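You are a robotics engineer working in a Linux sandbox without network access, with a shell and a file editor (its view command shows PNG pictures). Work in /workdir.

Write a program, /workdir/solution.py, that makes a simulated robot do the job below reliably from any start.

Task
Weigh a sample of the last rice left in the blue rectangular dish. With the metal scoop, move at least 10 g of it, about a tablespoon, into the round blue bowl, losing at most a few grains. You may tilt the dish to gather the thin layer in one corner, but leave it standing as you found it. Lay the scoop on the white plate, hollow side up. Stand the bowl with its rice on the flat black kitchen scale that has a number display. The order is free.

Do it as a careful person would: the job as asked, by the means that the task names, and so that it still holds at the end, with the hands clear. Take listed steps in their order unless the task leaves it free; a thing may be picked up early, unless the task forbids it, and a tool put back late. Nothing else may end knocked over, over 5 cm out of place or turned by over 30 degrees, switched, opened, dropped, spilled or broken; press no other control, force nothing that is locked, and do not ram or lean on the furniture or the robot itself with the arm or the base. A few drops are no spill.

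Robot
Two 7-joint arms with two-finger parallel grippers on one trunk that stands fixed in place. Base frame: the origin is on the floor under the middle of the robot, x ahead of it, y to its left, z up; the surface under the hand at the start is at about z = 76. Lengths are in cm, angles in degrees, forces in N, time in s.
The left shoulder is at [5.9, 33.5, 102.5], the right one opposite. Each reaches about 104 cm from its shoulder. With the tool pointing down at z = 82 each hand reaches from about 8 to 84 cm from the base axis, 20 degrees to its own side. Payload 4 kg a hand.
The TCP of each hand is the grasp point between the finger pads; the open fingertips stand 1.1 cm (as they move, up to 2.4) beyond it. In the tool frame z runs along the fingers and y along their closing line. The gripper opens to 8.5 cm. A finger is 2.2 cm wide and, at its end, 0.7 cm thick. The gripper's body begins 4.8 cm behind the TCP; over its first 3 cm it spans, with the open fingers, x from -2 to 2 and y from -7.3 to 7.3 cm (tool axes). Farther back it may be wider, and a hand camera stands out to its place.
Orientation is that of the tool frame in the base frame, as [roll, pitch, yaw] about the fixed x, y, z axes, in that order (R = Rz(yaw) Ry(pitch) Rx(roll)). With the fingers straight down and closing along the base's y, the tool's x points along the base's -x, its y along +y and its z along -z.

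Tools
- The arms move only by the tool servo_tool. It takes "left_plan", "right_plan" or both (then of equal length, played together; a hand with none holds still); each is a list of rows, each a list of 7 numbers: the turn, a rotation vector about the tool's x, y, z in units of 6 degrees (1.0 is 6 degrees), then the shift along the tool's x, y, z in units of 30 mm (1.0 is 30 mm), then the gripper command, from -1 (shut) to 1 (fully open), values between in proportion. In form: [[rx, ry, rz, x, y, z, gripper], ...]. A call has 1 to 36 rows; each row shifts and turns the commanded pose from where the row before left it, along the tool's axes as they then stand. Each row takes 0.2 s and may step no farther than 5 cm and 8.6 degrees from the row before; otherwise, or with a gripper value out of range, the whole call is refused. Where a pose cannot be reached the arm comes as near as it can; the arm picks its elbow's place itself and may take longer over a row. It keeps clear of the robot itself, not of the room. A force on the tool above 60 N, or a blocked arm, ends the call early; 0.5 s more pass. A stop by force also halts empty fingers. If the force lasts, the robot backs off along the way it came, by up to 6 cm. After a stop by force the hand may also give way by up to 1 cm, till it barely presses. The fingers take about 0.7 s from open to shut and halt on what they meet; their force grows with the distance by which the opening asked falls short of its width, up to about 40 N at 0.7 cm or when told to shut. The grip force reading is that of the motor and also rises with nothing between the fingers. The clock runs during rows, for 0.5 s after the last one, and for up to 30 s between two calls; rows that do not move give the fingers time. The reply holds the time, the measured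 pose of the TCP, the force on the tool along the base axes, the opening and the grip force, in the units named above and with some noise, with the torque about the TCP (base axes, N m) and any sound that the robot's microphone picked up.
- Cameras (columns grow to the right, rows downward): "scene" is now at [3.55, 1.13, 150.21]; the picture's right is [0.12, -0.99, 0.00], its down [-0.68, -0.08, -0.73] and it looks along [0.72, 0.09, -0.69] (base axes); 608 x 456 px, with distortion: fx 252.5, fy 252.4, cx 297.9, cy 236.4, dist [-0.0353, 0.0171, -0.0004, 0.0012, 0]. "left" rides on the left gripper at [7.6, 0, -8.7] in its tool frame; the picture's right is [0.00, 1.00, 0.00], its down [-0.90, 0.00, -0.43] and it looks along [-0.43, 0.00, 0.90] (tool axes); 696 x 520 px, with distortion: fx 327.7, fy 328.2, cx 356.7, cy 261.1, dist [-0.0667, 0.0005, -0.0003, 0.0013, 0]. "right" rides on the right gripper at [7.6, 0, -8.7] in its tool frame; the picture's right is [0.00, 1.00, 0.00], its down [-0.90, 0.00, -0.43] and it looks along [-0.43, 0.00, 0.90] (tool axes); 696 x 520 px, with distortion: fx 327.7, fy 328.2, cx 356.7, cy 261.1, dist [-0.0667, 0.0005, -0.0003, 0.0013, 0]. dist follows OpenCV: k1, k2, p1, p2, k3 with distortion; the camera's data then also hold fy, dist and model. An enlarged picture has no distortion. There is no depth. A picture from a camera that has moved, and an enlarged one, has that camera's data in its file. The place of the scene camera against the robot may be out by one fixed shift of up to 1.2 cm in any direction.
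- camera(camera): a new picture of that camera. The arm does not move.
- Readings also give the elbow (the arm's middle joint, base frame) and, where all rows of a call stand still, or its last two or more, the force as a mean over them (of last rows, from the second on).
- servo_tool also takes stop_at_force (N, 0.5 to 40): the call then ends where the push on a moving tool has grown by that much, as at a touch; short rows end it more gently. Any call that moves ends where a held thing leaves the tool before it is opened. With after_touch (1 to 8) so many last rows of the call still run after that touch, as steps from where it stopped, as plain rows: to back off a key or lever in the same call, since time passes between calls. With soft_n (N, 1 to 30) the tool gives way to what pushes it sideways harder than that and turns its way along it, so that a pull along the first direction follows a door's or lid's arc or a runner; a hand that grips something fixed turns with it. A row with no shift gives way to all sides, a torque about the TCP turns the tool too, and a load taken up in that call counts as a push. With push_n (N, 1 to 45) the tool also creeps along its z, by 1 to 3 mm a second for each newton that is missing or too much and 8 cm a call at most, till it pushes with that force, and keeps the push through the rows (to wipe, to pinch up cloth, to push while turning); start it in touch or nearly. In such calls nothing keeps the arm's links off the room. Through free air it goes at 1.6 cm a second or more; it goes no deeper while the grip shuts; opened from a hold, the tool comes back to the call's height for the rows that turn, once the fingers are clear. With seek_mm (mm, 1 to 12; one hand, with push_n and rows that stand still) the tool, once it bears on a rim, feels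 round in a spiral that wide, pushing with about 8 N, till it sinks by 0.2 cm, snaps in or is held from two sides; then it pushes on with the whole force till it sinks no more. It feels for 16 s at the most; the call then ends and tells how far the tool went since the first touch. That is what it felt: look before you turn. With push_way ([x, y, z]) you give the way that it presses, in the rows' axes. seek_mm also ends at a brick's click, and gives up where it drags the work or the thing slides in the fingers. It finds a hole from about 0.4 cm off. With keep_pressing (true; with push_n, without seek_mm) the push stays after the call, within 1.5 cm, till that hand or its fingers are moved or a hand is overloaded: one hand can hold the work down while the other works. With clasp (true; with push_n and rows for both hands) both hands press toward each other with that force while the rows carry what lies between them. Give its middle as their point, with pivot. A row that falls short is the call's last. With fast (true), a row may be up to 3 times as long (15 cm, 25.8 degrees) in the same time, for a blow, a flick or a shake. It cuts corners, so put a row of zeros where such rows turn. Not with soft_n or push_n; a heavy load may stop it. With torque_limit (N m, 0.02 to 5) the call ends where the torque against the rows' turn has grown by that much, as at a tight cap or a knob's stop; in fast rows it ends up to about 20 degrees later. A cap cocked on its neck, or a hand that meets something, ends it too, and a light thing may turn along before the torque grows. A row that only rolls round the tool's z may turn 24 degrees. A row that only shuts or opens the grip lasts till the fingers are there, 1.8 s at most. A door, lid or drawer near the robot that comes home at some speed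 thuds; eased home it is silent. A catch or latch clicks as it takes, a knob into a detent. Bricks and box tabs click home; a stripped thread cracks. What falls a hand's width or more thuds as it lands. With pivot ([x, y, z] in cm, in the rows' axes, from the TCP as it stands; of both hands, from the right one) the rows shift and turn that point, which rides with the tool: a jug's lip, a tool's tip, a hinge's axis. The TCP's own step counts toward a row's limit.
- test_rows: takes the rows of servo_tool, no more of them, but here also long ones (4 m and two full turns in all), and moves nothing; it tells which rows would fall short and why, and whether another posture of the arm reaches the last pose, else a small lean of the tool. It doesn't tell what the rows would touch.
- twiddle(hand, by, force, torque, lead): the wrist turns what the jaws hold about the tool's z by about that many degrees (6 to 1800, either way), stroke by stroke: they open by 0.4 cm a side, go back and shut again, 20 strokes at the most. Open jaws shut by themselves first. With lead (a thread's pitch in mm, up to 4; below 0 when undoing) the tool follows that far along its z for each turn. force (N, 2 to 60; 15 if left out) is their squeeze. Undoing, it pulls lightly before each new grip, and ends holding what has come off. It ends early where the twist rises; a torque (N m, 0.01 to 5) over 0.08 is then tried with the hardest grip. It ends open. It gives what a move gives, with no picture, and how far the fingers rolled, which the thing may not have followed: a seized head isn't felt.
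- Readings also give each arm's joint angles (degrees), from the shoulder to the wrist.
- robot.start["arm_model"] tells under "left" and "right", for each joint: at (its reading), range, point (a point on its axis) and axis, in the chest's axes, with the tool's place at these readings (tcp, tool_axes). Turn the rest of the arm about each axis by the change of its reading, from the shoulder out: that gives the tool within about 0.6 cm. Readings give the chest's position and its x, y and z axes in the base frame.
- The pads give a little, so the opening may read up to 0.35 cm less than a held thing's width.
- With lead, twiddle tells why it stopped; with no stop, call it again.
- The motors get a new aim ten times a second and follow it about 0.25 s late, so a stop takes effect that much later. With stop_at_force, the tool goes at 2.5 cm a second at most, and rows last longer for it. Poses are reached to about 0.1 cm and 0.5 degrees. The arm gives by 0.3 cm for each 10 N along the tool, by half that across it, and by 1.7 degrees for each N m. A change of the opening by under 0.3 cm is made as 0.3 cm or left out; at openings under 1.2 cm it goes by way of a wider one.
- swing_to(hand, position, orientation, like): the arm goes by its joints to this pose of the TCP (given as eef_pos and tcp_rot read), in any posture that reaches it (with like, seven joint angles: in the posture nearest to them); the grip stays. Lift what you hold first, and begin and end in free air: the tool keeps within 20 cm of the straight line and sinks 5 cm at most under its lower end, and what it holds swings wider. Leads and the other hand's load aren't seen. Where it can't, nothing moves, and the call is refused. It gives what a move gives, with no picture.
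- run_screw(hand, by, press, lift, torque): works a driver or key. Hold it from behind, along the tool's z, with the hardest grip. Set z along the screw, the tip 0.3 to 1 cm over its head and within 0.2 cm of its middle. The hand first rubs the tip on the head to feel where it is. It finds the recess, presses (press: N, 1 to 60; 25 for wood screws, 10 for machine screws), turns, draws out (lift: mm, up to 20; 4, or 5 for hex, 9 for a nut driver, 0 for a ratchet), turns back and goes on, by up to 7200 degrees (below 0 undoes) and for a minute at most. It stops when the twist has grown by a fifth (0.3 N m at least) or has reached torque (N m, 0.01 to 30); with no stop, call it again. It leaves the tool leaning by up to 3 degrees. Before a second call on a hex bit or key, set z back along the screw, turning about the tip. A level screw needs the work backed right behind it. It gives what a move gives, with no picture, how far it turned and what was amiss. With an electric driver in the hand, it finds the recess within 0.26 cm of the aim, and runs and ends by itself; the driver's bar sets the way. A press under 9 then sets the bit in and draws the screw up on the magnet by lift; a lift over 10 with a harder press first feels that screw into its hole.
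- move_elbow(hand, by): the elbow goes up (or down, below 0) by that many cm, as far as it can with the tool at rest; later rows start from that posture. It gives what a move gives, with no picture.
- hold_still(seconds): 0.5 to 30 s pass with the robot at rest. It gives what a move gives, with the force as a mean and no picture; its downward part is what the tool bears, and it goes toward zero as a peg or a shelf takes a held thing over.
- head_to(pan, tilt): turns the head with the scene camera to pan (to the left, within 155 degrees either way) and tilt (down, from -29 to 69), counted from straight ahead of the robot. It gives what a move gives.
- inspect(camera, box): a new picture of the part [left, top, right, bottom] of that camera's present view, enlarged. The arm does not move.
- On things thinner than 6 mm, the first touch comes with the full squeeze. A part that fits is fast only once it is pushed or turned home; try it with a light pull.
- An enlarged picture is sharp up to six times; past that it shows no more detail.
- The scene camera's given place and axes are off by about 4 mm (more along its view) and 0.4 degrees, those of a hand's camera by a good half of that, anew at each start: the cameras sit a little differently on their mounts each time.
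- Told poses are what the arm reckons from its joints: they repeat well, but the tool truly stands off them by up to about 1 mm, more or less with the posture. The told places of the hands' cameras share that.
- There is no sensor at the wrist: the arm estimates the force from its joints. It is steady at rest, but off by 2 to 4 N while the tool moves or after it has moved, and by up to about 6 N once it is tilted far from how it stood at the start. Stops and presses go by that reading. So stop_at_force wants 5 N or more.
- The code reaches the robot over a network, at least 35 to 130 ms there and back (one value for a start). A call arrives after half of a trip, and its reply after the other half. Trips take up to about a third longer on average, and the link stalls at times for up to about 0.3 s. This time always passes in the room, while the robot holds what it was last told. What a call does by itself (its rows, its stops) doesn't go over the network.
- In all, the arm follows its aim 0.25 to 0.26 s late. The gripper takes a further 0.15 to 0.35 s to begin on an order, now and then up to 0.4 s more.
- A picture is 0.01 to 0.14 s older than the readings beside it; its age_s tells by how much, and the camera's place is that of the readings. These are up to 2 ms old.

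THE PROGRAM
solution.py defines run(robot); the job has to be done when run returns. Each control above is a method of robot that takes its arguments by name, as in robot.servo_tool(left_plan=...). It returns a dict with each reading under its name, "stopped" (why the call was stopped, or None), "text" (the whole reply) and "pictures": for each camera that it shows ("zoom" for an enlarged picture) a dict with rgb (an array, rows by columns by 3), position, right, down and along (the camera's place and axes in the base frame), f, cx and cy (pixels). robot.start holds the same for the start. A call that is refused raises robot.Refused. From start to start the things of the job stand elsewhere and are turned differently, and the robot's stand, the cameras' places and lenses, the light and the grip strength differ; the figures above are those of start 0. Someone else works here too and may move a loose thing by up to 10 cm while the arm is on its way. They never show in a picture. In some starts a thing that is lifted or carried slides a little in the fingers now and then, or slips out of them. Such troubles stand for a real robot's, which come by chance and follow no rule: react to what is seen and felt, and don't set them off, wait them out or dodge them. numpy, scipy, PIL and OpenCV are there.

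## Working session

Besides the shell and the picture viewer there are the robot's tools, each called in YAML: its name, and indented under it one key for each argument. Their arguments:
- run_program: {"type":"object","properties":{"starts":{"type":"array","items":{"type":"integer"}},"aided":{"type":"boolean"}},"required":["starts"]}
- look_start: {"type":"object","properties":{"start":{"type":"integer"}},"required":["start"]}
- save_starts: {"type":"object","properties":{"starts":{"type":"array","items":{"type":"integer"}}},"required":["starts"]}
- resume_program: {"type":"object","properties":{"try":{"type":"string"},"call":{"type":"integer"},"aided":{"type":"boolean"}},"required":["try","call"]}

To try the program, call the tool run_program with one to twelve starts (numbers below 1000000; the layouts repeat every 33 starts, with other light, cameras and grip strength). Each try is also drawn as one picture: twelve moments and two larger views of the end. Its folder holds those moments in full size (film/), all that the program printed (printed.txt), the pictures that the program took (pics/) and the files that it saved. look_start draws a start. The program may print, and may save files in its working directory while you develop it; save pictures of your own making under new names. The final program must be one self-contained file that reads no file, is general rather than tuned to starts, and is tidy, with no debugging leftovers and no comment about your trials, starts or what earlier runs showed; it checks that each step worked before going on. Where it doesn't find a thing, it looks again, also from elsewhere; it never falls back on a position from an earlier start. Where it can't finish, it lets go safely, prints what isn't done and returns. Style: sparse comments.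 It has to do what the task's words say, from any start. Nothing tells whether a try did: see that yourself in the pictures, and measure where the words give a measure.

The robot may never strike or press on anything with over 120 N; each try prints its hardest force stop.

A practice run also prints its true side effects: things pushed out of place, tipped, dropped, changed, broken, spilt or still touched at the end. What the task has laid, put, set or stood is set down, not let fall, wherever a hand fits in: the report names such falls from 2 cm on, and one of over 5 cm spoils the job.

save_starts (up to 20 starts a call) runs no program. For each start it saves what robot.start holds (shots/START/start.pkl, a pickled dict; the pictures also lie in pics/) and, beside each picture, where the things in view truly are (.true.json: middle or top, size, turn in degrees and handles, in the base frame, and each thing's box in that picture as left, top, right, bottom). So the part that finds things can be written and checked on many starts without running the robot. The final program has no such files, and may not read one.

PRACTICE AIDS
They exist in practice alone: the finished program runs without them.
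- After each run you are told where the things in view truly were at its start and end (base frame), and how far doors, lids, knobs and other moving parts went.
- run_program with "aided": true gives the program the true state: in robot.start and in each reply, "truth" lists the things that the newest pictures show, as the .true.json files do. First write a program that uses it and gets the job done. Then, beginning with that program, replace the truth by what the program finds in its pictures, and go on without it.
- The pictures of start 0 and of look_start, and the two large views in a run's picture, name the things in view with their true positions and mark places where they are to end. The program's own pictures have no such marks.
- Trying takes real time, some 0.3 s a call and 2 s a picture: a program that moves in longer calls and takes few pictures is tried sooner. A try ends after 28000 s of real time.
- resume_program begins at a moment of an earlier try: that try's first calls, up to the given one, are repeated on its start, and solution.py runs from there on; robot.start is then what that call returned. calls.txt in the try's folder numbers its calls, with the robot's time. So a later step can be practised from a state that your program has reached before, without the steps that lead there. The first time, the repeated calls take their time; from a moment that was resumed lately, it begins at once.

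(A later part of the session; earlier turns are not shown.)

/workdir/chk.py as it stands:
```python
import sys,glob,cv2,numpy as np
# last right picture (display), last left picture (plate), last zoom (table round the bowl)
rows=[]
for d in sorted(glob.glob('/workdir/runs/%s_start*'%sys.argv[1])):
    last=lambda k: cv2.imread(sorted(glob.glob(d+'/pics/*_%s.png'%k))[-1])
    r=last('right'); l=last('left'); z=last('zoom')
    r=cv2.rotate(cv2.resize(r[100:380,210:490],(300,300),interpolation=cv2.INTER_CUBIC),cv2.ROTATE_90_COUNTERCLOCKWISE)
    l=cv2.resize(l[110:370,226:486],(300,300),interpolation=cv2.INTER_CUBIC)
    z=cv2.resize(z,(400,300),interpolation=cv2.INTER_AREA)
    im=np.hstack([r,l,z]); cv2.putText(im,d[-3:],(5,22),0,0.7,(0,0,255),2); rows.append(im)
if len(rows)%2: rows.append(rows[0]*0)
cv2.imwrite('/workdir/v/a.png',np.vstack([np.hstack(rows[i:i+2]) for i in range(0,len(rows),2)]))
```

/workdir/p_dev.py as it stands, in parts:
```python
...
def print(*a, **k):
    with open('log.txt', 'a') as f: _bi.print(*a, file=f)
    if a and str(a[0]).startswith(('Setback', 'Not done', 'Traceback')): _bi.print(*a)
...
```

run_program:
  starts: [314,315,316,317,318,319,320,321,322,323,324,325]

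```text
start 314: the program ran to its end; ended at 175 s after 77 calls; force stops 0; side effects: none; picture: runs/035_start314/film.png
truly, at the start (base frame, cm): flour scoop middle [66.5, 24.2, 78.1], turned 175.0 degrees; oven dish middle [61.0, -1.2, 79.0], turned 95.0 degrees; cereal bowl middle [65.5, -26.5, 79.4], turned 173.0 degrees; side plate middle [66.2, 45.2, 77.0], turned -18.0 degrees; kitchen scale pan top [71.6, -46.0, 77.8], turned -90.0 degrees; kitchen scale tare button middle [61.2, -51.5, 77.9], slid to -0.0 (shut 0.0, open 0.2); induction plate heat dial middle [71.6, 76.1, 79.7], turned to 210.0 degrees (shut 210.0, open 0.0); kitchen scale middle [69.8, -46.0, 76.9], turned -90.0 degrees
truly, at the end (base frame, cm): flour scoop middle [63.9, 46.7, 78.9], turned 160.0 degrees; oven dish middle [61.0, -1.2, 79.0], turned 95.0 degrees; cereal bowl middle [71.6, -46.0, 81.2], turned 175.0 degrees; side plate middle [66.2, 45.2, 77.0], turned -18.0 degrees; kitchen scale pan top [71.6, -46.0, 77.8], turned -90.0 degrees; kitchen scale tare button middle [61.2, -51.5, 77.9], slid to -0.0 (shut 0.0, open 0.2); kitchen scale middle [69.8, -46.0, 76.9], turned -90.0 degrees; slow cooker heat dial middle [81.1, 36.0, 81.2], turned to 210.0 degrees (shut 210.0, open 0.0); induction plate heat dial middle [71.6, 76.1, 79.7], turned to 210.0 degrees (shut 210.0, open 0.0); rice tub middle [89.8, -46.0, 82.0], turned -90.0 degrees
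truly, parts that move: kitchen scale tare button slides from 0 (shut) to 2 (open) mm: -0 at the start, -0 to -0 on the way, -0 at the end; induction plate heat dial turns from 210 (shut) to 0 (open) degrees: 210 at the start, 210 to 210 on the way, 210 at the end; slow cooker heat dial turns from 210 (shut) to 0 (open) degrees: 210 at the start, 210 to 210 on the way, 210 at the end; sandwich press plate turns from 0 (shut) to 100 (open) degrees: -0 at the start, -0 to -0 on the way, -0 at the end; sandwich press switch turns from -7 (shut) to 7 (open) degrees: -7 at the start, -7 to -7 on the way, -7 at the end
Setback: a move was stopped (stopped in row 4 (left hand): the held thing left the tool; the commanded pose is now the measured one).

start 315: the program ran to its end; ended at 182 s after 86 calls; force stops 0; side effects: none; picture: runs/035_start315/film.png
truly, at the start (base frame, cm): flour scoop middle [62.0, 33.5, 78.1], turned -13.0 degrees; oven dish middle [59.0, 12.0, 79.0], turned 90.0 degrees; cereal bowl middle [55.7, -14.2, 79.4], turned 17.0 degrees; side plate middle [58.1, 54.9, 77.0], turned 60.0 degrees; kitchen scale pan top [66.6, -36.0, 77.8], turned -90.0 degrees; sandwich press switch middle [70.7, -13.0, 78.8], turned to -7.0 degrees (shut -7.0, open 7.0); slow cooker heat dial middle [76.1, 46.0, 81.2], turned to 210.0 degrees (shut 210.0, open 0.0); kitchen scale tare button middle [56.2, -41.5, 77.9], slid to -0.0 (shut 0.0, open 0.2); kitchen scale middle [64.8, -36.0, 76.9], turned -90.0 degrees; sandwich press plate middle [82.1, -2.0, 85.3], turned to -0.0 degrees (shut 0.0, open 100.0)
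truly, at the end (base frame, cm): flour scoop middle [55.4, 56.9, 78.8], turned 158.0 degrees; oven dish middle [59.0, 12.0, 79.0], turned 90.0 degrees; cereal bowl middle [66.7, -36.0, 81.2], turned 16.0 degrees; side plate middle [58.1, 54.9, 77.0], turned 60.0 degrees; kitchen scale pan top [66.6, -36.0, 77.8], turned -90.0 degrees; kitchen scale tare button middle [56.2, -41.5, 77.9], slid to -0.0 (shut 0.0, open 0.2); kitchen scale middle [64.8, -36.0, 76.9], turned -90.0 degrees; rice tub middle [84.8, -36.0, 82.0], turned -90.0 degrees; slow cooker heat dial middle [76.1, 46.0, 81.2], turned to 210.0 degrees (shut 210.0, open 0.0); induction plate heat dial middle [66.7, 86.0, 79.7], turned to 210.0 degrees (shut 210.0, open 0.0); sandwich press switch middle [70.7, -13.0, 78.8], turned to -7.0 degrees (shut -7.0, open 7.0)
truly, parts that move: sandwich press switch turns from -7 (shut) to 7 (open) degrees: -7 at the start, -7 to -7 on the way, -7 at the end; slow cooker heat dial turns from 210 (shut) to 0 (open) degrees: 210 at the start, 210 to 210 on the way, 210 at the end; kitchen scale tare button slides from 0 (shut) to 2 (open) mm: -0 at the start, -0 to -0 on the way, -0 at the end; sandwich press plate turns from 0 (shut) to 100 (open) degrees: -0 at the start, -0 to -0 on the way, -0 at the end; induction plate heat dial turns from 210 (shut) to 0 (open) degrees: 210 at the start, 210 to 210 on the way, 210 at the end

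start 316: the program ran to its end; ended at 122 s after 64 calls; force stops 0; side effects: none; picture: runs/035_start316/film.png
truly, at the start (base frame, cm): flour scoop middle [60.0, 27.0, 78.1], turned -180.0 degrees; oven dish middle [59.0, 7.0, 79.0], turned 90.0 degrees; cereal bowl middle [56.3, -20.6, 79.4], turned -176.0 degrees; side plate middle [61.7, 46.5, 77.0], turned -69.0 degrees; kitchen scale pan top [66.6, -41.0, 77.8], turned -90.0 degrees; sandwich press switch middle [70.7, -18.0, 78.8], turned to -7.0 degrees (shut -7.0, open 7.0); kitchen scale middle [64.8, -41.0, 76.9], turned -90.0 degrees; kitchen scale tare button middle [56.2, -46.5, 77.9], slid to -0.0 (shut 0.0, open 0.2); sandwich press plate middle [82.1, -7.0, 85.3], turned to -0.0 degrees (shut 0.0, open 100.0); sandwich press middle [84.4, -7.0, 79.4], turned -90.0 degrees; slow cooker lid middle [89.1, 41.0, 96.5], turned -90.0 degrees; rice tub middle [84.8, -41.0, 82.0], turned -90.0 degrees
truly, at the end (base frame, cm): flour scoop middle [59.9, 48.2, 78.8], turned 151.0 degrees; oven dish middle [59.0, 7.0, 79.0], turned 90.0 degrees; cereal bowl middle [66.6, -41.0, 81.2], turned -176.0 degrees; side plate middle [62.1, 46.1, 77.0], turned -68.0 degrees; kitchen scale pan top [66.6, -41.0, 77.8], turned -90.0 degrees; kitchen scale tare button middle [56.2, -46.5, 77.9], slid to -0.0 (shut 0.0, open 0.2); kitchen scale middle [64.8, -41.0, 76.9], turned -90.0 degrees; slow cooker heat dial middle [76.1, 41.0, 81.2], turned to 210.0 degrees (shut 210.0, open 0.0); rice tub middle [84.8, -41.0, 82.0], turned -90.0 degrees; slow cooker lid middle [89.1, 41.0, 96.5], turned -90.0 degrees; induction plate heat dial middle [66.6, 81.1, 79.7], turned to 210.0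 degrees (shut 210.0, open 0.0); sandwich press switch middle [70.7, -18.0, 78.8], turned to -7.0 degrees (shut -7.0, open 7.0)
truly, parts that move: sandwich press switch turns from -7 (shut) to 7 (open) degrees: -7 at the start, -7 to -7 on the way, -7 at the end; kitchen scale tare button slides from 0 (shut) to 2 (open) mm: -0 at the start, -0 to -0 on the way, -0 at the end; sandwich press plate turns from 0 (shut) to 100 (open) degrees: -0 at the start, -0 to -0 on the way, -0 at the end; slow cooker heat dial turns from 210 (shut) to 0 (open) degrees: 210 at the start, 210 to 210 on the way, 210 at the end; induction plate heat dial turns from 210 (shut) to 0 (open) degrees: 210 at the start, 210 to 210 on the way, 210 at the end

start 317: the program ran to its end; ended at 123 s after 64 calls; force stops 0; side effects: none; picture: runs/035_start317/film.png
truly, at the start (base frame, cm): flour scoop middle [61.3, 29.0, 78.1], turned -176.0 degrees; oven dish middle [59.0, 7.0, 79.0], turned 90.0 degrees; cereal bowl middle [57.7, -22.4, 79.4], turned -80.0 degrees; side plate middle [63.0, 45.6, 77.0], turned 7.0 degrees; kitchen scale pan top [66.6, -41.0, 77.8], turned -90.0 degrees; sandwich press switch middle [70.7, -18.0, 78.8], turned to -7.0 degrees (shut -7.0, open 7.0); kitchen scale middle [64.8, -41.0, 76.9], turned -90.0 degrees; kitchen scale tare button middle [56.2, -46.5, 77.9], slid to -0.0 (shut 0.0, open 0.2); slow cooker heat dial middle [76.1, 41.0, 81.2], turned to 210.0 degrees (shut 210.0, open 0.0); sandwich press plate middle [82.1, -7.0, 85.3], turned to -0.0 degrees (shut 0.0, open 100.0); sandwich press middle [84.4, -7.0, 79.4], turned -90.0 degrees; slow cooker lid middle [89.1, 41.0, 96.5], turned -90.0 degrees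; rice tub middle [84.8, -41.0, 82.0], turned -90.0 degrees
truly, at the end (base frame, cm): flour scoop middle [61.0, 47.4, 78.9], turned 150.0 degrees; oven dish middle [59.0, 7.0, 79.0], turned 90.0 degrees; cereal bowl middle [66.7, -41.2, 81.2], turned -81.0 degrees; side plate middle [63.0, 45.6, 77.0], turned 7.0 degrees; kitchen scale pan top [66.6, -41.0, 77.8], turned -90.0 degrees; kitchen scale tare button middle [56.2, -46.5, 77.9], slid to -0.0 (shut 0.0, open 0.2); kitchen scale middle [64.8, -41.0, 76.9], turned -90.0 degrees; slow cooker heat dial middle [76.1, 41.0, 81.2], turned to 210.0 degrees (shut 210.0, open 0.0); rice tub middle [84.8, -41.0, 82.0], turned -90.0 degrees; slow cooker lid middle [89.1, 41.0, 96.5], turned -90.0 degrees; sandwich press switch middle [70.7, -18.0, 78.8], turned to -7.0 degrees (shut -7.0, open 7.0); induction plate heat dial middle [66.7, 81.0, 79.7], turned to 210.0 degrees (shut 210.0, open 0.0)
truly, parts that move: sandwich press switch turns from -7 (shut) to 7 (open) degrees: -7 at the start, -7 to -7 on the way, -7 at the end; kitchen scale tare button slides from 0 (shut) to 2 (open) mm: -0 at the start, -0 to -0 on the way, -0 at the end; slow cooker heat dial turns from 210 (shut) to 0 (open) degrees: 210 at the start, 210 to 210 on the way, 210 at the end; sandwich press plate turns from 0 (shut) to 100 (open) degrees: -0 at the start, -0 to -0 on the way, -0 at the end; induction plate heat dial turns from 210 (shut) to 0 (open) degrees: 210 at the start, 210 to 210 on the way, 210 at the end

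start 318: the program ran to its end; ended at 123 s after 64 calls; force stops 0; side effects: none; picture: runs/035_start318/film.png
truly, at the start (base frame, cm): flour scoop middle [60.0, 27.0, 78.1], turned 180.0 degrees; oven dish middle [59.0, 7.0, 79.0], turned 90.0 degrees; cereal bowl middle [54.3, -20.6, 79.4], turned -30.0 degrees; side plate middle [57.7, 57.9, 77.0], turned 20.0 degrees; kitchen scale pan top [66.6, -41.0, 77.8], turned -90.0 degrees; sandwich press switch middle [70.7, -18.0, 78.8], turned to -7.0 degrees (shut -7.0, open 7.0); sandwich press plate middle [82.1, -7.0, 85.3], turned to -0.0 degrees (shut 0.0, open 100.0); kitchen scale tare button middle [56.2, -46.5, 77.9], slid to -0.0 (shut 0.0, open 0.2); kitchen scale middle [64.8, -41.0, 76.9], turned -90.0 degrees
truly, at the end (base frame, cm): flour scoop middle [54.9, 59.5, 78.8], turned 160.0 degrees; oven dish middle [59.0, 6.9, 79.0], turned 90.0 degrees; cereal bowl middle [66.8, -41.0, 81.2], turned -30.0 degrees; side plate middle [57.7, 57.9, 77.0], turned 20.0 degrees; kitchen scale pan top [66.6, -41.0, 77.8], turned -90.0 degrees; kitchen scale tare button middle [56.2, -46.5, 77.9], slid to -0.0 (shut 0.0, open 0.2); kitchen scale middle [64.8, -41.0, 76.9], turned -90.0 degrees; induction plate heat dial middle [66.7, 81.0, 79.7], turned to 210.0 degrees (shut 210.0, open 0.0); rice tub middle [84.8, -41.0, 82.0], turned -90.0 degrees; sandwich press switch middle [70.7, -18.0, 78.8], turned to -7.0 degrees (shut -7.0, open 7.0)
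truly, parts that move: sandwich press switch turns from -7 (shut) to 7 (open) degrees: -7 at the start, -7 to -7 on the way, -7 at the end; sandwich press plate turns from 0 (shut) to 100 (open) degrees: -0 at the start, -0 to -0 on the way, -0 at the end; kitchen scale tare button slides from 0 (shut) to 2 (open) mm: -0 at the start, -0 to -0 on the way, -0 at the end; slow cooker heat dial turns from 210 (shut) to 0 (open) degrees: 210 at the start, 210 to 210 on the way, 210 at the end; induction plate heat dial turns from 210 (shut) to 0 (open) degrees: 210 at the start, 210 to 210 on the way, 210 at the end

start 319: the program ran to its end; ended at 121 s after 64 calls; force stops 0; side effects: none; picture: runs/035_start319/film.png
truly, at the start (base frame, cm): flour scoop middle [60.0, 32.0, 78.1], turned -180.0 degrees; oven dish middle [59.0, 12.0, 79.0], turned 90.0 degrees; cereal bowl middle [60.7, -12.9, 79.4], turned 14.0 degrees; side plate middle [63.8, 57.9, 77.0], turned 167.0 degrees; kitchen scale pan top [66.6, -36.0, 77.8], turned -90.0 degrees; kitchen scale middle [64.8, -36.0, 76.9], turned -90.0 degrees; kitchen scale tare button middle [56.2, -41.5, 77.9], slid to -0.0 (shut 0.0, open 0.2); sandwich press plate middle [82.1, -2.0, 85.3], turned to -0.0 degrees (shut 0.0, open 100.0); sandwich press middle [84.4, -2.0, 79.4], turned -90.0 degrees; rice tub middle [84.8, -36.0, 82.0], turned -90.0 degrees; slow cooker heat dial middle [76.1, 46.0, 81.2], turned to 210.0 degrees (shut 210.0, open 0.0)
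truly, at the end (base frame, cm): flour scoop middle [60.8, 59.1, 78.9], turned 170.0 degrees; oven dish middle [59.0, 12.0, 79.0], turned 90.0 degrees; cereal bowl middle [67.1, -36.1, 81.2], turned 11.0 degrees; side plate middle [63.8, 57.9, 77.0], turned 167.0 degrees; kitchen scale pan top [66.6, -36.0, 77.8], turned -90.0 degrees; kitchen scale tare button middle [56.2, -41.5, 77.9], slid to -0.0 (shut 0.0, open 0.2); kitchen scale middle [64.8, -36.0, 76.9], turned -90.0 degrees; rice tub middle [84.8, -36.0, 82.0], turned -90.0 degrees; slow cooker heat dial middle [76.1, 46.0, 81.2], turned to 210.0 degrees (shut 210.0, open 0.0); induction plate heat dial middle [66.6, 86.1, 79.7], turned to 210.0 degrees (shut 210.0, open 0.0)
truly, parts that move: kitchen scale tare button slides from 0 (shut) to 2 (open) mm: -0 at the start, -0 to -0 on the way, -0 at the end; sandwich press plate turns from 0 (shut) to 100 (open) degrees: -0 at the start, -0 to -0 on the way, -0 at the end; slow cooker heat dial turns from 210 (shut) to 0 (open) degrees: 210 at the start, 210 to 210 on the way, 210 at the end; sandwich press switch turns from -7 (shut) to 7 (open) degrees: -7 at the start, -7 to -7 on the way, -7 at the end; induction plate heat dial turns from 210 (shut) to 0 (open) degrees: 210 at the start, 210 to 210 on the way, 210 at the end

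start 320: the program ran to its end; ended at 143 s after 75 calls; force stops 0; side effects: none; picture: runs/035_start320/film.png
truly, at the start (base frame, cm): flour scoop middle [60.0, 22.0, 78.1], turned -180.0 degrees; oven dish middle [59.0, 2.0, 79.0], turned 90.0 degrees; cereal bowl middle [53.9, -23.3, 79.4], turned 1.0 degrees; side plate middle [65.1, 53.3, 77.0], turned -1.0 degrees; kitchen scale pan top [66.6, -46.0, 77.8], turned -90.0 degrees; sandwich press switch middle [70.7, -23.0, 78.8], turned to -7.0 degrees (shut -7.0, open 7.0); sandwich press plate middle [82.1, -12.0, 85.3], turned to -0.0 degrees (shut 0.0, open 100.0); kitchen scale middle [64.8, -46.0, 76.9], turned -90.0 degrees; kitchen scale tare button middle [56.2, -51.5, 77.9], slid to -0.0 (shut 0.0, open 0.2); sandwich press middle [84.4, -12.0, 79.4], turned -90.0 degrees
truly, at the end (base frame, cm): flour scoop middle [62.8, 54.2, 78.9], turned 171.0 degrees; oven dish middle [59.0, 2.0, 79.0], turned 90.0 degrees; cereal bowl middle [66.9, -46.0, 81.2], turned -3.0 degrees; side plate middle [65.1, 53.3, 77.0], turned -1.0 degrees; kitchen scale pan top [66.6, -46.0, 77.8], turned -90.0 degrees; kitchen scale tare button middle [56.2, -51.5, 77.9], slid to -0.0 (shut 0.0, open 0.2); kitchen scale middle [64.8, -46.0, 76.9], turned -90.0 degrees; induction plate heat dial middle [66.6, 76.1, 79.7], turned to 210.0 degrees (shut 210.0, open 0.0); rice tub middle [84.8, -46.0, 82.0], turned -90.0 degrees; slow cooker heat dial middle [76.1, 36.0, 81.2], turned to 210.0 degrees (shut 210.0, open 0.0); sandwich press switch middle [70.7, -23.0, 78.8], turned to -7.0 degrees (shut -7.0, open 7.0)
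truly, parts that move: sandwich press switch turns from -7 (shut) to 7 (open) degrees: -7 at the start, -7 to -7 on the way, -7 at the end; sandwich press plate turns from 0 (shut) to 100 (open) degrees: -0 at the start, -0 to -0 on the way, -0 at the end; kitchen scale tare button slides from 0 (shut) to 2 (open) mm: -0 at the start, -0 to -0 on the way, -0 at the end; slow cooker heat dial turns from 210 (shut) to 0 (open) degrees: 210 at the start, 210 to 210 on the way, 210 at the end; induction plate heat dial turns from 210 (shut) to 0 (open) degrees: 210 at the start, 210 to 210 on the way, 210 at the end

start 321: the program ran to its end; ended at 140 s after 75 calls; force stops 0; side effects: none; picture: runs/035_start321/film.png
truly, at the start (base frame, cm): flour scoop middle [56.8, 38.4, 78.1], turned 21.0 degrees; oven dish middle [59.0, 12.0, 79.0], turned 90.0 degrees; cereal bowl middle [56.2, -12.9, 79.4], turned -77.0 degrees; side plate middle [57.3, 61.8, 77.0], turned 52.0 degrees; kitchen scale pan top [66.6, -36.0, 77.8], turned -90.0 degrees; sandwich press switch middle [70.7, -13.0, 78.8], turned to -7.0 degrees (shut -7.0, open 7.0); slow cooker heat dial middle [76.1, 46.0, 81.2], turned to 210.0 degrees (shut 210.0, open 0.0); sandwich press plate middle [82.1, -2.0, 85.3], turned to -0.0 degrees (shut 0.0, open 100.0); kitchen scale middle [64.8, -36.0, 76.9], turned -90.0 degrees; kitchen scale tare button middle [56.2, -41.5, 77.9], slid to -0.0 (shut 0.0, open 0.2); slow cooker lid middle [89.1, 46.0, 96.5], turned -90.0 degrees; sandwich press middle [84.4, -2.0, 79.4], turned -90.0 degrees; slow cooker middle [89.1, 46.0, 85.0], turned -90.0 degrees
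truly, at the end (base frame, cm): flour scoop middle [54.5, 62.9, 78.9], turned 170.0 degrees; oven dish middle [59.0, 12.0, 79.0], turned 90.0 degrees; cereal bowl middle [66.8, -36.0, 81.2], turned -78.0 degrees; side plate middle [57.3, 61.8, 77.0], turned 52.0 degrees; kitchen scale pan top [66.6, -36.0, 77.8], turned -90.0 degrees; kitchen scale tare button middle [56.2, -41.5, 77.9], slid to -0.0 (shut 0.0, open 0.2); kitchen scale middle [64.8, -36.0, 76.9], turned -90.0 degrees; rice tub middle [84.8, -36.0, 82.0], turned -90.0 degrees; induction plate heat dial middle [66.7, 86.0, 79.7], turned to 210.0 degrees (shut 210.0, open 0.0); sandwich press switch middle [70.7, -13.0, 78.8], turned to -7.0 degrees (shut -7.0, open 7.0)
truly, parts that move: sandwich press switch turns from -7 (shut) to 7 (open) degrees: -7 at the start, -7 to -7 on the way, -7 at the end; slow cooker heat dial turns from 210 (shut) to 0 (open) degrees: 210 at the start, 210 to 210 on the way, 210 at the end; sandwich press plate turns from 0 (shut) to 100 (open) degrees: -0 at the start, -0 to -0 on the way, -0 at the end; kitchen scale tare button slides from 0 (shut) to 2 (open) mm: -0 at the start, -0 to -0 on the way, -0 at the end; induction plate heat dial turns from 210 (shut) to 0 (open) degrees: 210 at the start, 210 to 210 on the way, 210 at the end

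start 322: the program ran to its end; ended at 143 s after 80 calls; force stops 0; side effects: none; picture: runs/035_start322/film.png
truly, at the start (base frame, cm): flour scoop middle [60.0, 32.0, 78.1], turned -180.0 degrees; oven dish middle [59.0, 12.0, 79.0], turned 90.0 degrees; cereal bowl middle [58.0, -17.4, 79.4], turned 175.0 degrees; side plate middle [58.5, 51.8, 77.0], turned 52.0 degrees; kitchen scale pan top [66.6, -36.0, 77.8], turned -90.0 degrees; sandwich press switch middle [70.7, -13.0, 78.8], turned to -7.0 degrees (shut -7.0, open 7.0); kitchen scale middle [64.8, -36.0, 76.9], turned -90.0 degrees; kitchen scale tare button middle [56.2, -41.5, 77.9], slid to -0.0 (shut 0.0, open 0.2); sandwich press plate middle [82.1, -2.0, 85.3], turned to -0.0 degrees (shut 0.0, open 100.0); sandwich press middle [84.4, -2.0, 79.4], turned -90.0 degrees; slow cooker heat dial middle [76.1, 46.0, 81.2], turned to 210.0 degrees (shut 210.0, open 0.0); rice tub middle [84.8, -36.0, 82.0], turned -90.0 degrees
truly, at the end (base frame, cm): flour scoop middle [56.4, 53.1, 78.9], turned 161.0 degrees; oven dish middle [59.0, 12.0, 79.0], turned 90.0 degrees; cereal bowl middle [66.7, -36.1, 81.2], turned 177.0 degrees; side plate middle [58.5, 51.7, 77.0], turned 54.0 degrees; kitchen scale pan top [66.6, -36.0, 77.8], turned -90.0 degrees; kitchen scale tare button middle [56.2, -41.5, 77.9], slid to -0.0 (shut 0.0, open 0.2); kitchen scale middle [64.8, -36.0, 76.9], turned -90.0 degrees; rice tub middle [84.8, -36.0, 82.0], turned -90.0 degrees; slow cooker heat dial middle [76.1, 46.0, 81.2], turned to 210.0 degrees (shut 210.0, open 0.0); slow cooker lid middle [89.1, 46.0, 96.5], turned -90.0 degrees; sandwich press switch middle [70.7, -13.0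, 78.8], turned to -7.0 degrees (shut -7.0, open 7.0)
truly, parts that move: sandwich press switch turns from -7 (shut) to 7 (open) degrees: -7 at the start, -7 to -7 on the way, -7 at the end; kitchen scale tare button slides from 0 (shut) to 2 (open) mm: -0 at the start, -0 to -0 on the way, -0 at the end; sandwich press plate turns from 0 (shut) to 100 (open) degrees: -0 at the start, -0 to -0 on the way, -0 at the end; slow cooker heat dial turns from 210 (shut) to 0 (open) degrees: 210 at the start, 210 to 210 on the way, 210 at the end; induction plate heat dial turns from 210 (shut) to 0 (open) degrees: 210 at the start, 210 to 210 on the way, 210 at the end

start 323: the program ran to its end; ended at 144 s after 75 calls; force stops 0; side effects: none; picture: runs/035_start323/film.png
truly, at the start (base frame, cm): flour scoop middle [60.0, 32.0, 78.1], turned 180.0 degrees; oven dish middle [59.0, 12.0, 79.0], turned 90.0 degrees; cereal bowl middle [58.0, -14.0, 79.4], turned 90.0 degrees; side plate middle [62.9, 52.4, 77.0], turned 15.0 degrees; kitchen scale pan top [66.6, -36.0, 77.8], turned -90.0 degrees; sandwich press switch middle [70.7, -13.0, 78.8], turned to -7.0 degrees (shut -7.0, open 7.0); slow cooker heat dial middle [76.1, 46.0, 81.2], turned to 210.0 degrees (shut 210.0, open 0.0); sandwich press plate middle [82.1, -2.0, 85.3], turned to -0.0 degrees (shut 0.0, open 100.0); kitchen scale middle [64.8, -36.0, 76.9], turned -90.0 degrees; kitchen scale tare button middle [56.2, -41.5, 77.9], slid to -0.0 (shut 0.0, open 0.2)
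truly, at the end (base frame, cm): flour scoop middle [60.6, 53.4, 78.9], turned 170.0 degrees; oven dish middle [59.0, 11.9, 79.0], turned 90.0 degrees; cereal bowl middle [66.6, -36.1, 81.2], turned 89.0 degrees; side plate middle [62.9, 52.4, 77.0], turned 15.0 degrees; kitchen scale pan top [66.6, -36.0, 77.8], turned -90.0 degrees; kitchen scale tare button middle [56.2, -41.5, 77.9], slid to -0.0 (shut 0.0, open 0.2); kitchen scale middle [64.8, -36.0, 76.9], turned -90.0 degrees; slow cooker heat dial middle [76.1, 46.0, 81.2], turned to 210.0 degrees (shut 210.0, open 0.0); rice tub middle [84.8, -36.0, 82.0], turned -90.0 degrees; slow cooker lid middle [89.1, 46.0, 96.5], turned -90.0 degrees; sandwich press switch middle [70.7, -13.0, 78.8], turned to -7.0 degrees (shut -7.0, open 7.0)
truly, parts that move: sandwich press switch turns from -7 (shut) to 7 (open) degrees: -7 at the start, -7 to -7 on the way, -7 at the end; slow cooker heat dial turns from 210 (shut) to 0 (open) degrees: 210 at the start, 210 to 210 on the way, 210 at the end; sandwich press plate turns from 0 (shut) to 100 (open) degrees: -0 at the start, -0 to -0 on the way, -0 at the end; kitchen scale tare button slides from 0 (shut) to 2 (open) mm: -0 at the start, -0 to -0 on the way, -0 at the end; induction plate heat dial turns from 210 (shut) to 0 (open) degrees: 210 at the start, 210 to 210 on the way, 210 at the end

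start 324: the program ran to its end; ended at 130 s after 64 calls; force stops 0; side effects: none; picture: runs/035_start324/film.png
truly, at the start (base frame, cm): flour scoop middle [65.0, 22.0, 78.1], turned 180.0 degrees; oven dish middle [64.0, 2.0, 79.0], turned 90.0 degrees; cereal bowl middle [65.1, -27.4, 79.4], turned -91.0 degrees; side plate middle [65.8, 44.8, 77.0], turned 128.0 degrees; sandwich press switch middle [75.7, -23.0, 78.8], turned to -7.0 degrees (shut -7.0, open 7.0); kitchen scale tare button middle [61.2, -51.5, 77.9], slid to -0.0 (shut 0.0, open 0.2); kitchen scale middle [69.8, -46.0, 76.9], turned -90.0 degrees; slow cooker heat dial middle [81.1, 36.0, 81.2], turned to 210.0 degrees (shut 210.0, open 0.0); sandwich press plate middle [87.1, -12.0, 85.3], turned to -0.0 degrees (shut 0.0, open 100.0)
truly, at the end (base frame, cm): flour scoop middle [62.8, 46.5, 78.8], turned 160.0 degrees; oven dish middle [64.0, 1.9, 79.0], turned 90.0 degrees; cereal bowl middle [71.8, -46.2, 81.2], turned -91.0 degrees; side plate middle [65.8, 44.8, 77.0], turned 128.0 degrees; kitchen scale pan top [71.6, -46.0, 77.8], turned -90.0 degrees; kitchen scale tare button middle [61.2, -51.5, 77.9], slid to -0.0 (shut 0.0, open 0.2); kitchen scale middle [69.8, -46.0, 76.9], turned -90.0 degrees; slow cooker heat dial middle [81.1, 36.0, 81.2], turned to 210.0 degrees (shut 210.0, open 0.0); induction plate heat dial middle [71.7, 76.0, 79.7], turned to 210.0 degrees (shut 210.0, open 0.0); rice tub middle [89.8, -46.0, 82.0], turned -90.0 degrees
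truly, parts that move: sandwich press switch turns from -7 (shut) to 7 (open) degrees: -7 at the start, -7 to -7 on the way, -7 at the end; kitchen scale tare button slides from 0 (shut) to 2 (open) mm: -0 at the start, -0 to -0 on the way, -0 at the end; slow cooker heat dial turns from 210 (shut) to 0 (open) degrees: 210 at the start, 210 to 210 on the way, 210 at the end; sandwich press plate turns from 0 (shut) to 100 (open) degrees: -0 at the start, -0 to -0 on the way, -0 at the end; induction plate heat dial turns from 210 (shut) to 0 (open) degrees: 210 at the start, 210 to 210 on the way, 210 at the end

start 325: the program ran to its end; ended at 260 s after 137 calls; force stops 0; side effects: none; picture: runs/035_start325/film.png
truly, at the start (base frame, cm): flour scoop middle [60.0, 22.0, 78.1], turned -180.0 degrees; oven dish middle [59.0, 2.0, 79.0], turned 90.0 degrees; cereal bowl middle [53.6, -21.9, 79.4], turned 99.0 degrees; side plate middle [61.1, 51.3, 77.0], turned -25.0 degrees; kitchen scale pan top [66.6, -46.0, 77.8], turned -90.0 degrees; sandwich press switch middle [70.7, -23.0, 78.8], turned to -7.0 degrees (shut -7.0, open 7.0); slow cooker heat dial middle [76.1, 36.0, 81.2], turned to 210.0 degrees (shut 210.0, open 0.0); kitchen scale middle [64.8, -46.0, 76.9], turned -90.0 degrees; kitchen scale tare button middle [56.2, -51.5, 77.9], slid to -0.0 (shut 0.0, open 0.2); sandwich press plate middle [82.1, -12.0, 85.3], turned to -0.0 degrees (shut 0.0, open 100.0); slow cooker lid middle [89.1, 36.0, 96.5], turned -90.0 degrees
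truly, at the end (base frame, cm): flour scoop middle [58.7, 53.0, 78.9], turned 160.0 degrees; oven dish middle [59.0, 2.0, 79.0], turned 90.0 degrees; cereal bowl middle [67.0, -46.1, 81.2], turned 109.0 degrees; side plate middle [61.1, 51.3, 77.0], turned -25.0 degrees; kitchen scale pan top [66.6, -46.0, 77.8], turned -90.0 degrees; kitchen scale tare button middle [56.2, -51.5, 77.9], slid to -0.0 (shut 0.0, open 0.2); kitchen scale middle [64.8, -46.0, 76.9], turned -90.0 degrees; induction plate heat dial middle [66.6, 76.1, 79.7], turned to 210.0 degrees (shut 210.0, open 0.0); rice tub middle [84.8, -46.0, 82.0], turned -90.0 degrees; sandwich press switch middle [70.7, -23.0, 78.8], turned to -7.0 degrees (shut -7.0, open 7.0); slow cooker heat dial middle [76.1, 36.0, 81.2], turned to 210.0 degrees (shut 210.0, open 0.0)
truly, parts that move: sandwich press switch turns from -7 (shut) to 7 (open) degrees: -7 at the start, -7 to -7 on the way, -7 at the end; slow cooker heat dial turns from 210 (shut) to 0 (open) degrees: 210 at the start, 210 to 210 on the way, 210 at the end; kitchen scale tare button slides from 0 (shut) to 2 (open) mm: -0 at the start, -0 to -0 on the way, -0 at the end; sandwich press plate turns from 0 (shut) to 100 (open) degrees: -0 at the start, -0 to -0 on the way, -0 at the end; induction plate heat dial turns from 210 (shut) to 0 (open) degrees: 210 at the start, 210 to 210 on the way, 210 at the end
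Setback: a move was stopped (stopped in row 5 (left hand): the held thing left the tool; the commanded pose is now the measured one).
Setback: a pose was out of reach.
Setback: a move was stopped (stopped in row 4 (left hand): the held thing left the tool; the commanded pose is now the measured one).
```

```bash
cd /workdir; python3 chk.py 035
```

```text
(no output)
```

View /workdir/v/a.png

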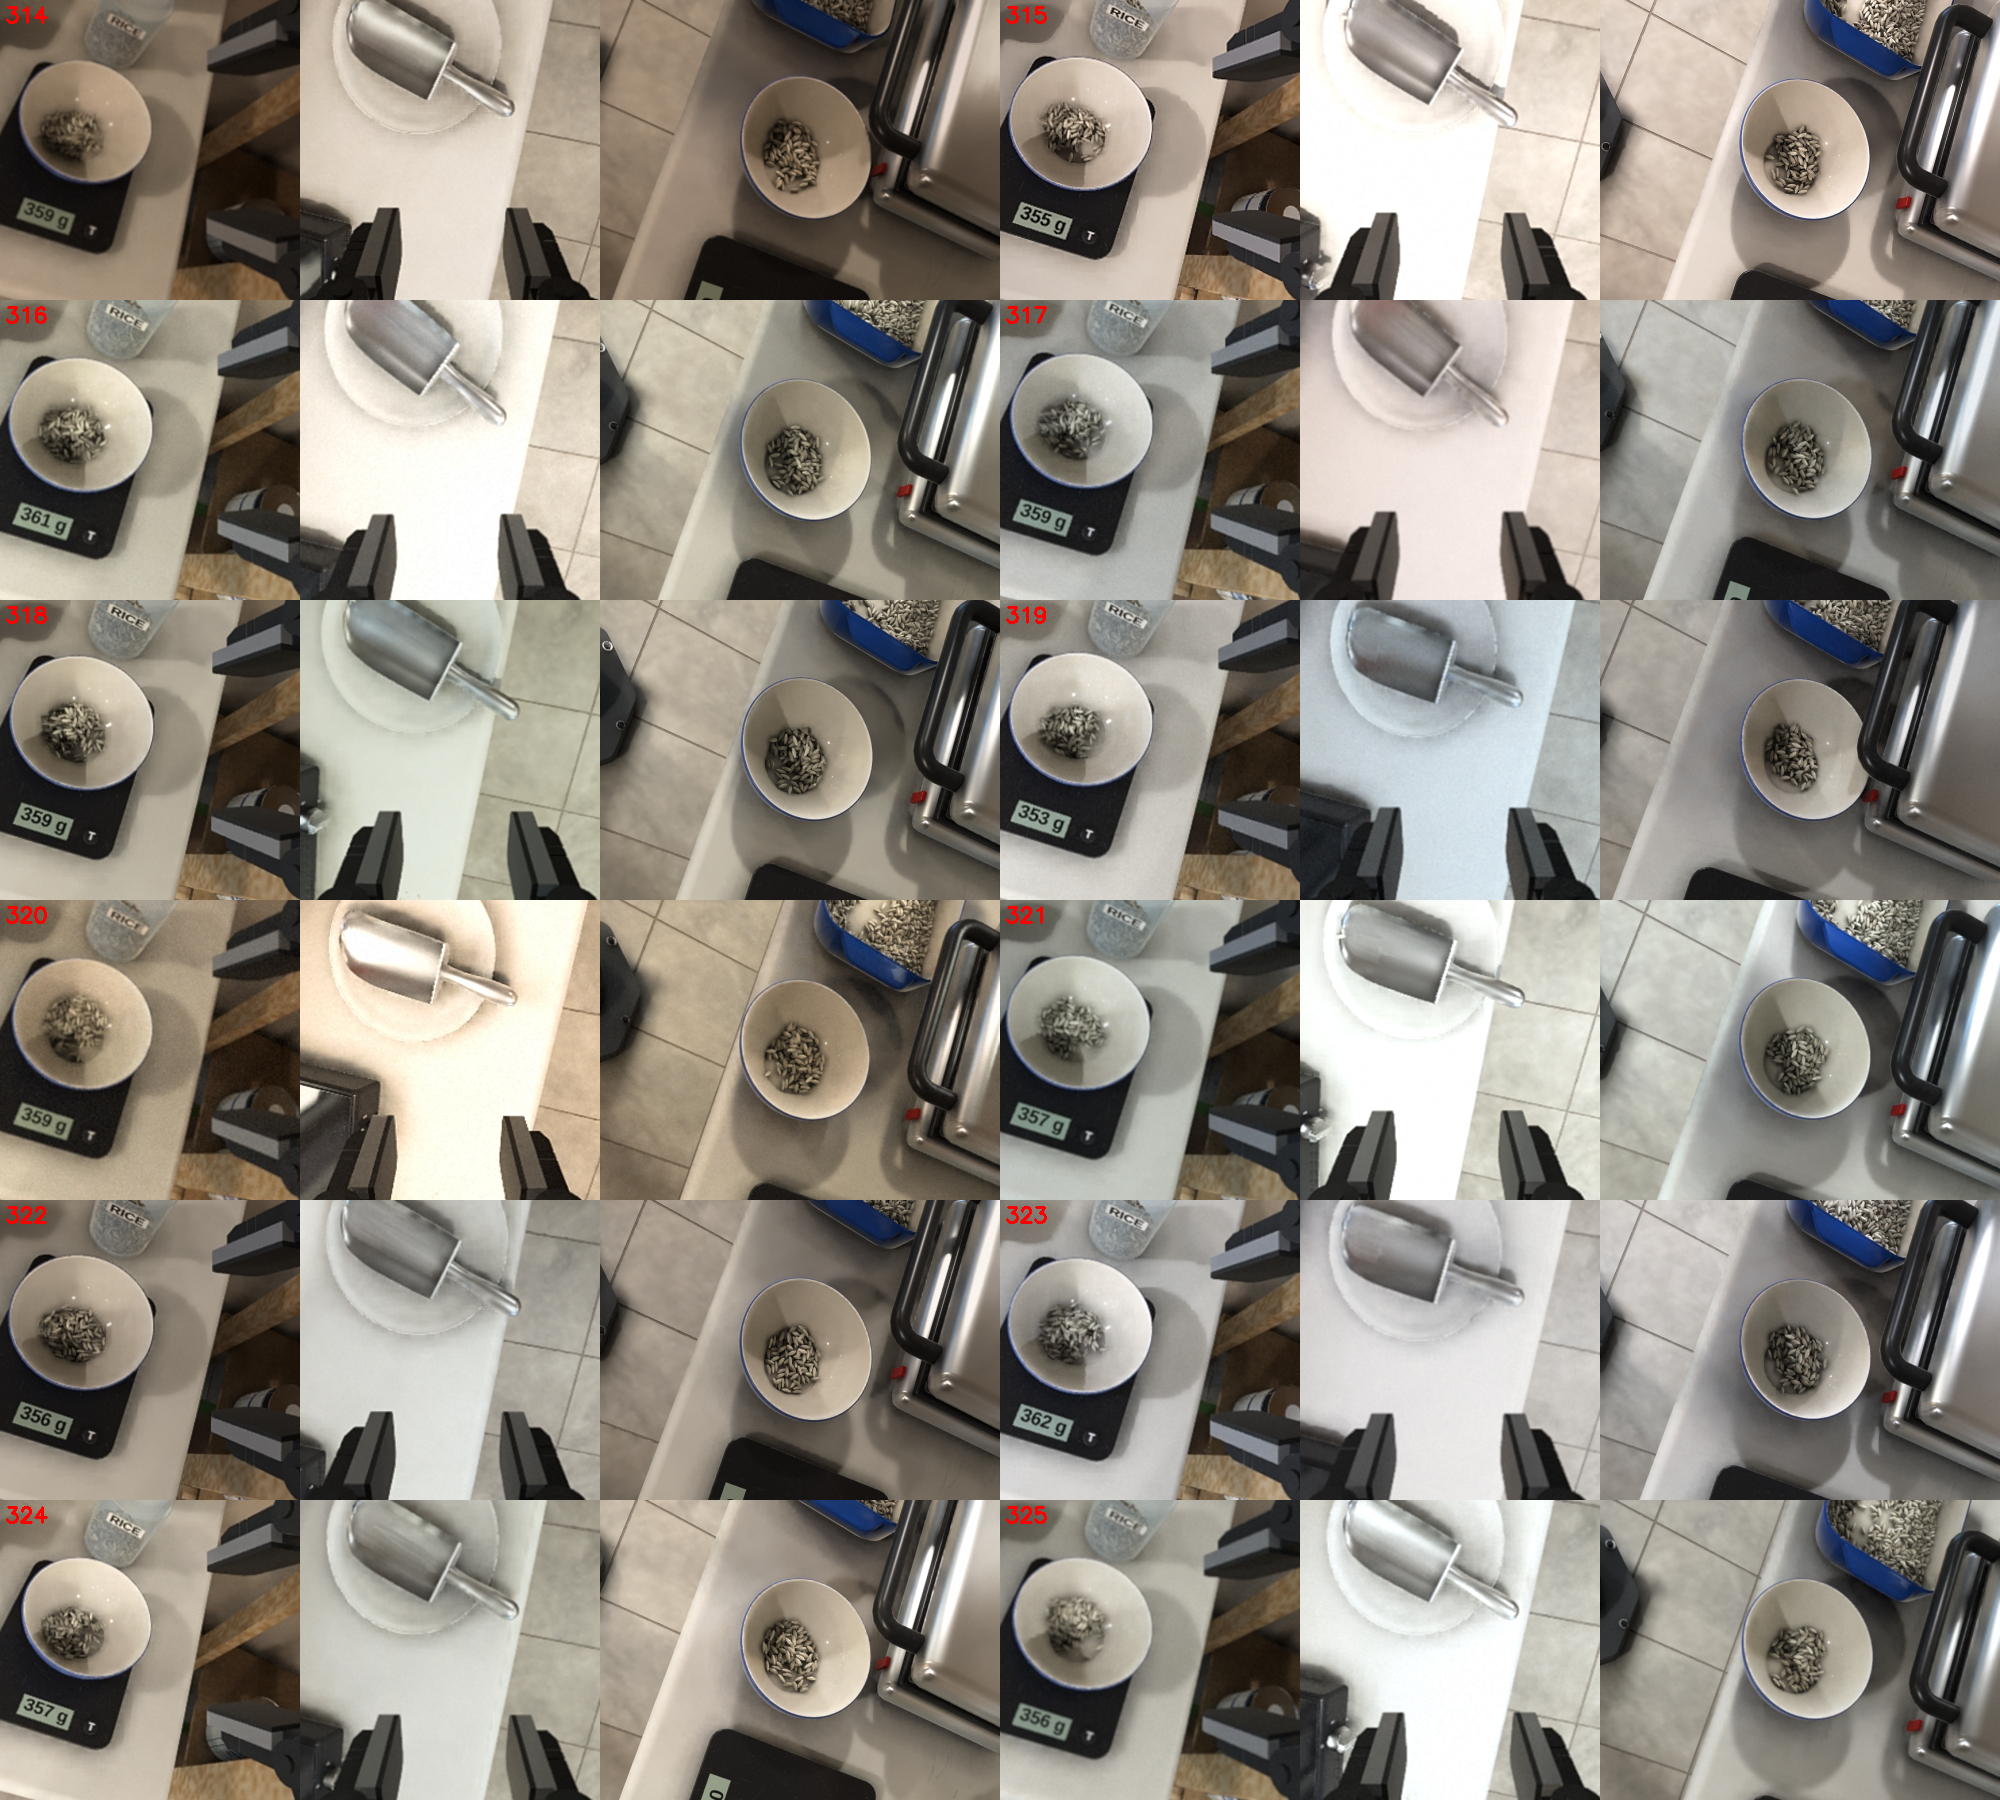

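View /workdir/runs/035_start325/film.png

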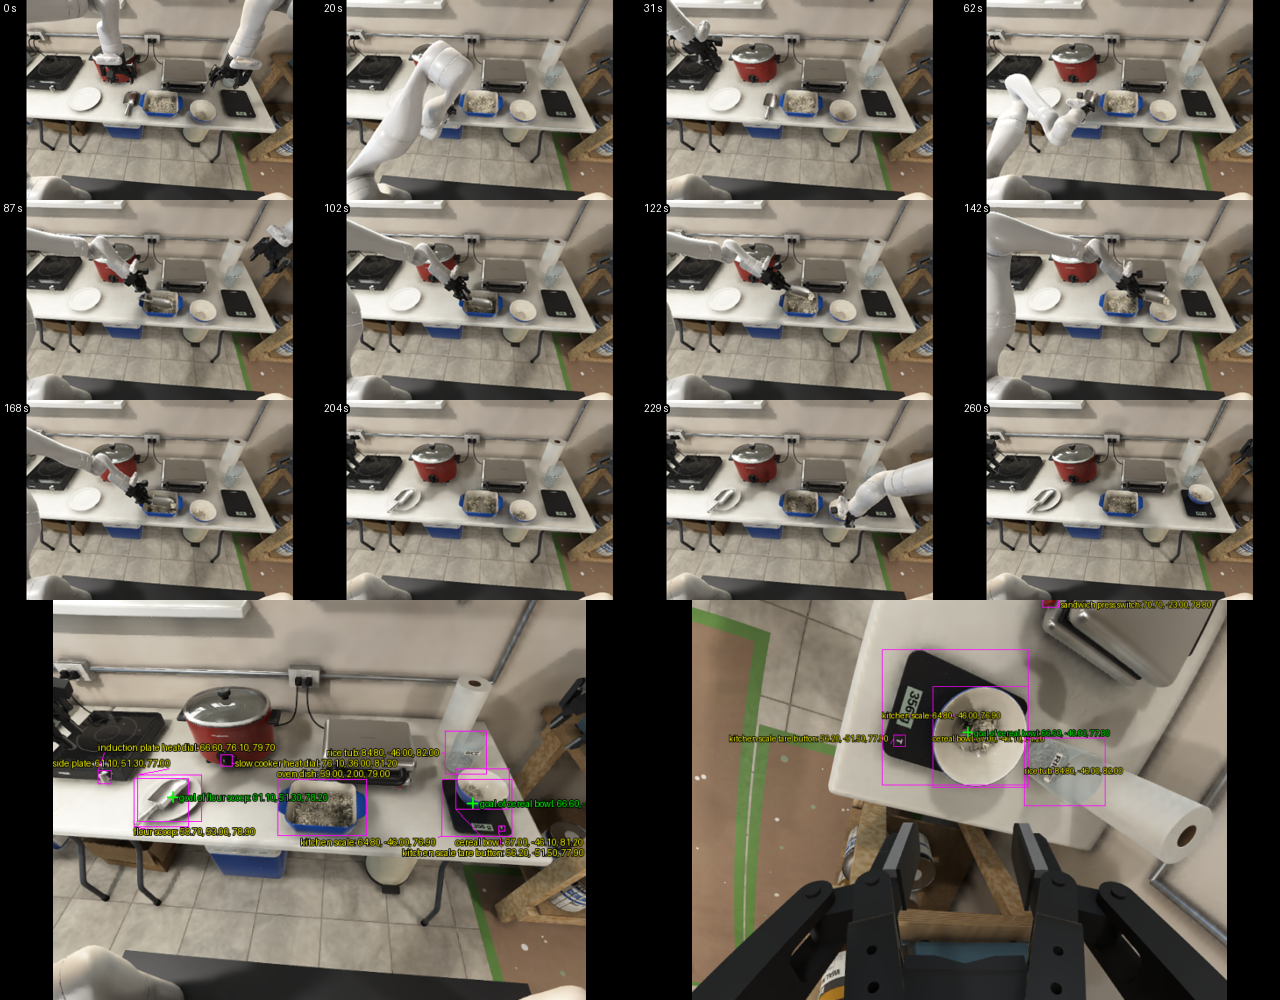

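```bash
cd /workdir && for d in runs/035_start*; do n=$(ls $d/pics/*_right.png | wc -l); echo -n "${d: -3}:$n "; done; echo; tail -42 runs/035_start325/calls.txt | awk '{printf "%s:%s:%s ", $1,$2,substr($4,1,3)}'; echo; python3 - <<'E'
import cv2,glob,numpy as np
fs=sorted(glob.glob('/workdir/runs/035_start325/pics/*_right.png'))[2:]
print([f[-13:] for f in fs])
ims=[cv2.resize(cv2.imread(f),(348,260)) for f in fs]
while len(ims)%4: ims.append(ims[0]*0)
cv2.imwrite('/workdir/v/a.png',np.vstack([np.hstack(ims[i:i+4]) for i in range(0,len(ims),4)]))
E
```

```text
314:6 315:6 316:6 317:6 318:6 319:6 320:8 321:6 322:8 323:6 324:6 325:10 
96:197.9:ser 97:199.1:ser 98:200.7:ser 99:203.6:ser 100:203.7:cam 101:211.1:ser 102:211.3:cam 103:213.8:ser 104:213.9:cam 105:216.3:ser 106:218.1:ser 107:219.8:ser 108:221.0:ser 109:222.4:ser 110:223.8:ser 111:225.0:ser 112:226.8:ser 113:227.0:cam 114:229.3:ser 115:229.4:cam 116:231.2:ser 117:232.9:ser 118:234.5:ser 119:235.7:ser 120:237.1:ser 121:238.3:ser 122:239.7:ser 123:241.6:ser 124:241.7:cam 125:244.1:ser 126:244.2:cam 127:245.9:ser 128:247.3:ser 129:249.1:ser 130:252.5:ser 131:252.6:cam 132:254.1:ser 133:255.5:ser 134:257.1:ser 135:258.4:ser 136:260.1:ser 137:260.2:cam 
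['126_right.png', '128_right.png', '138_right.png', '141_right.png', '151_right.png', '153_right.png', '158_right.png', '165_right.png']
```

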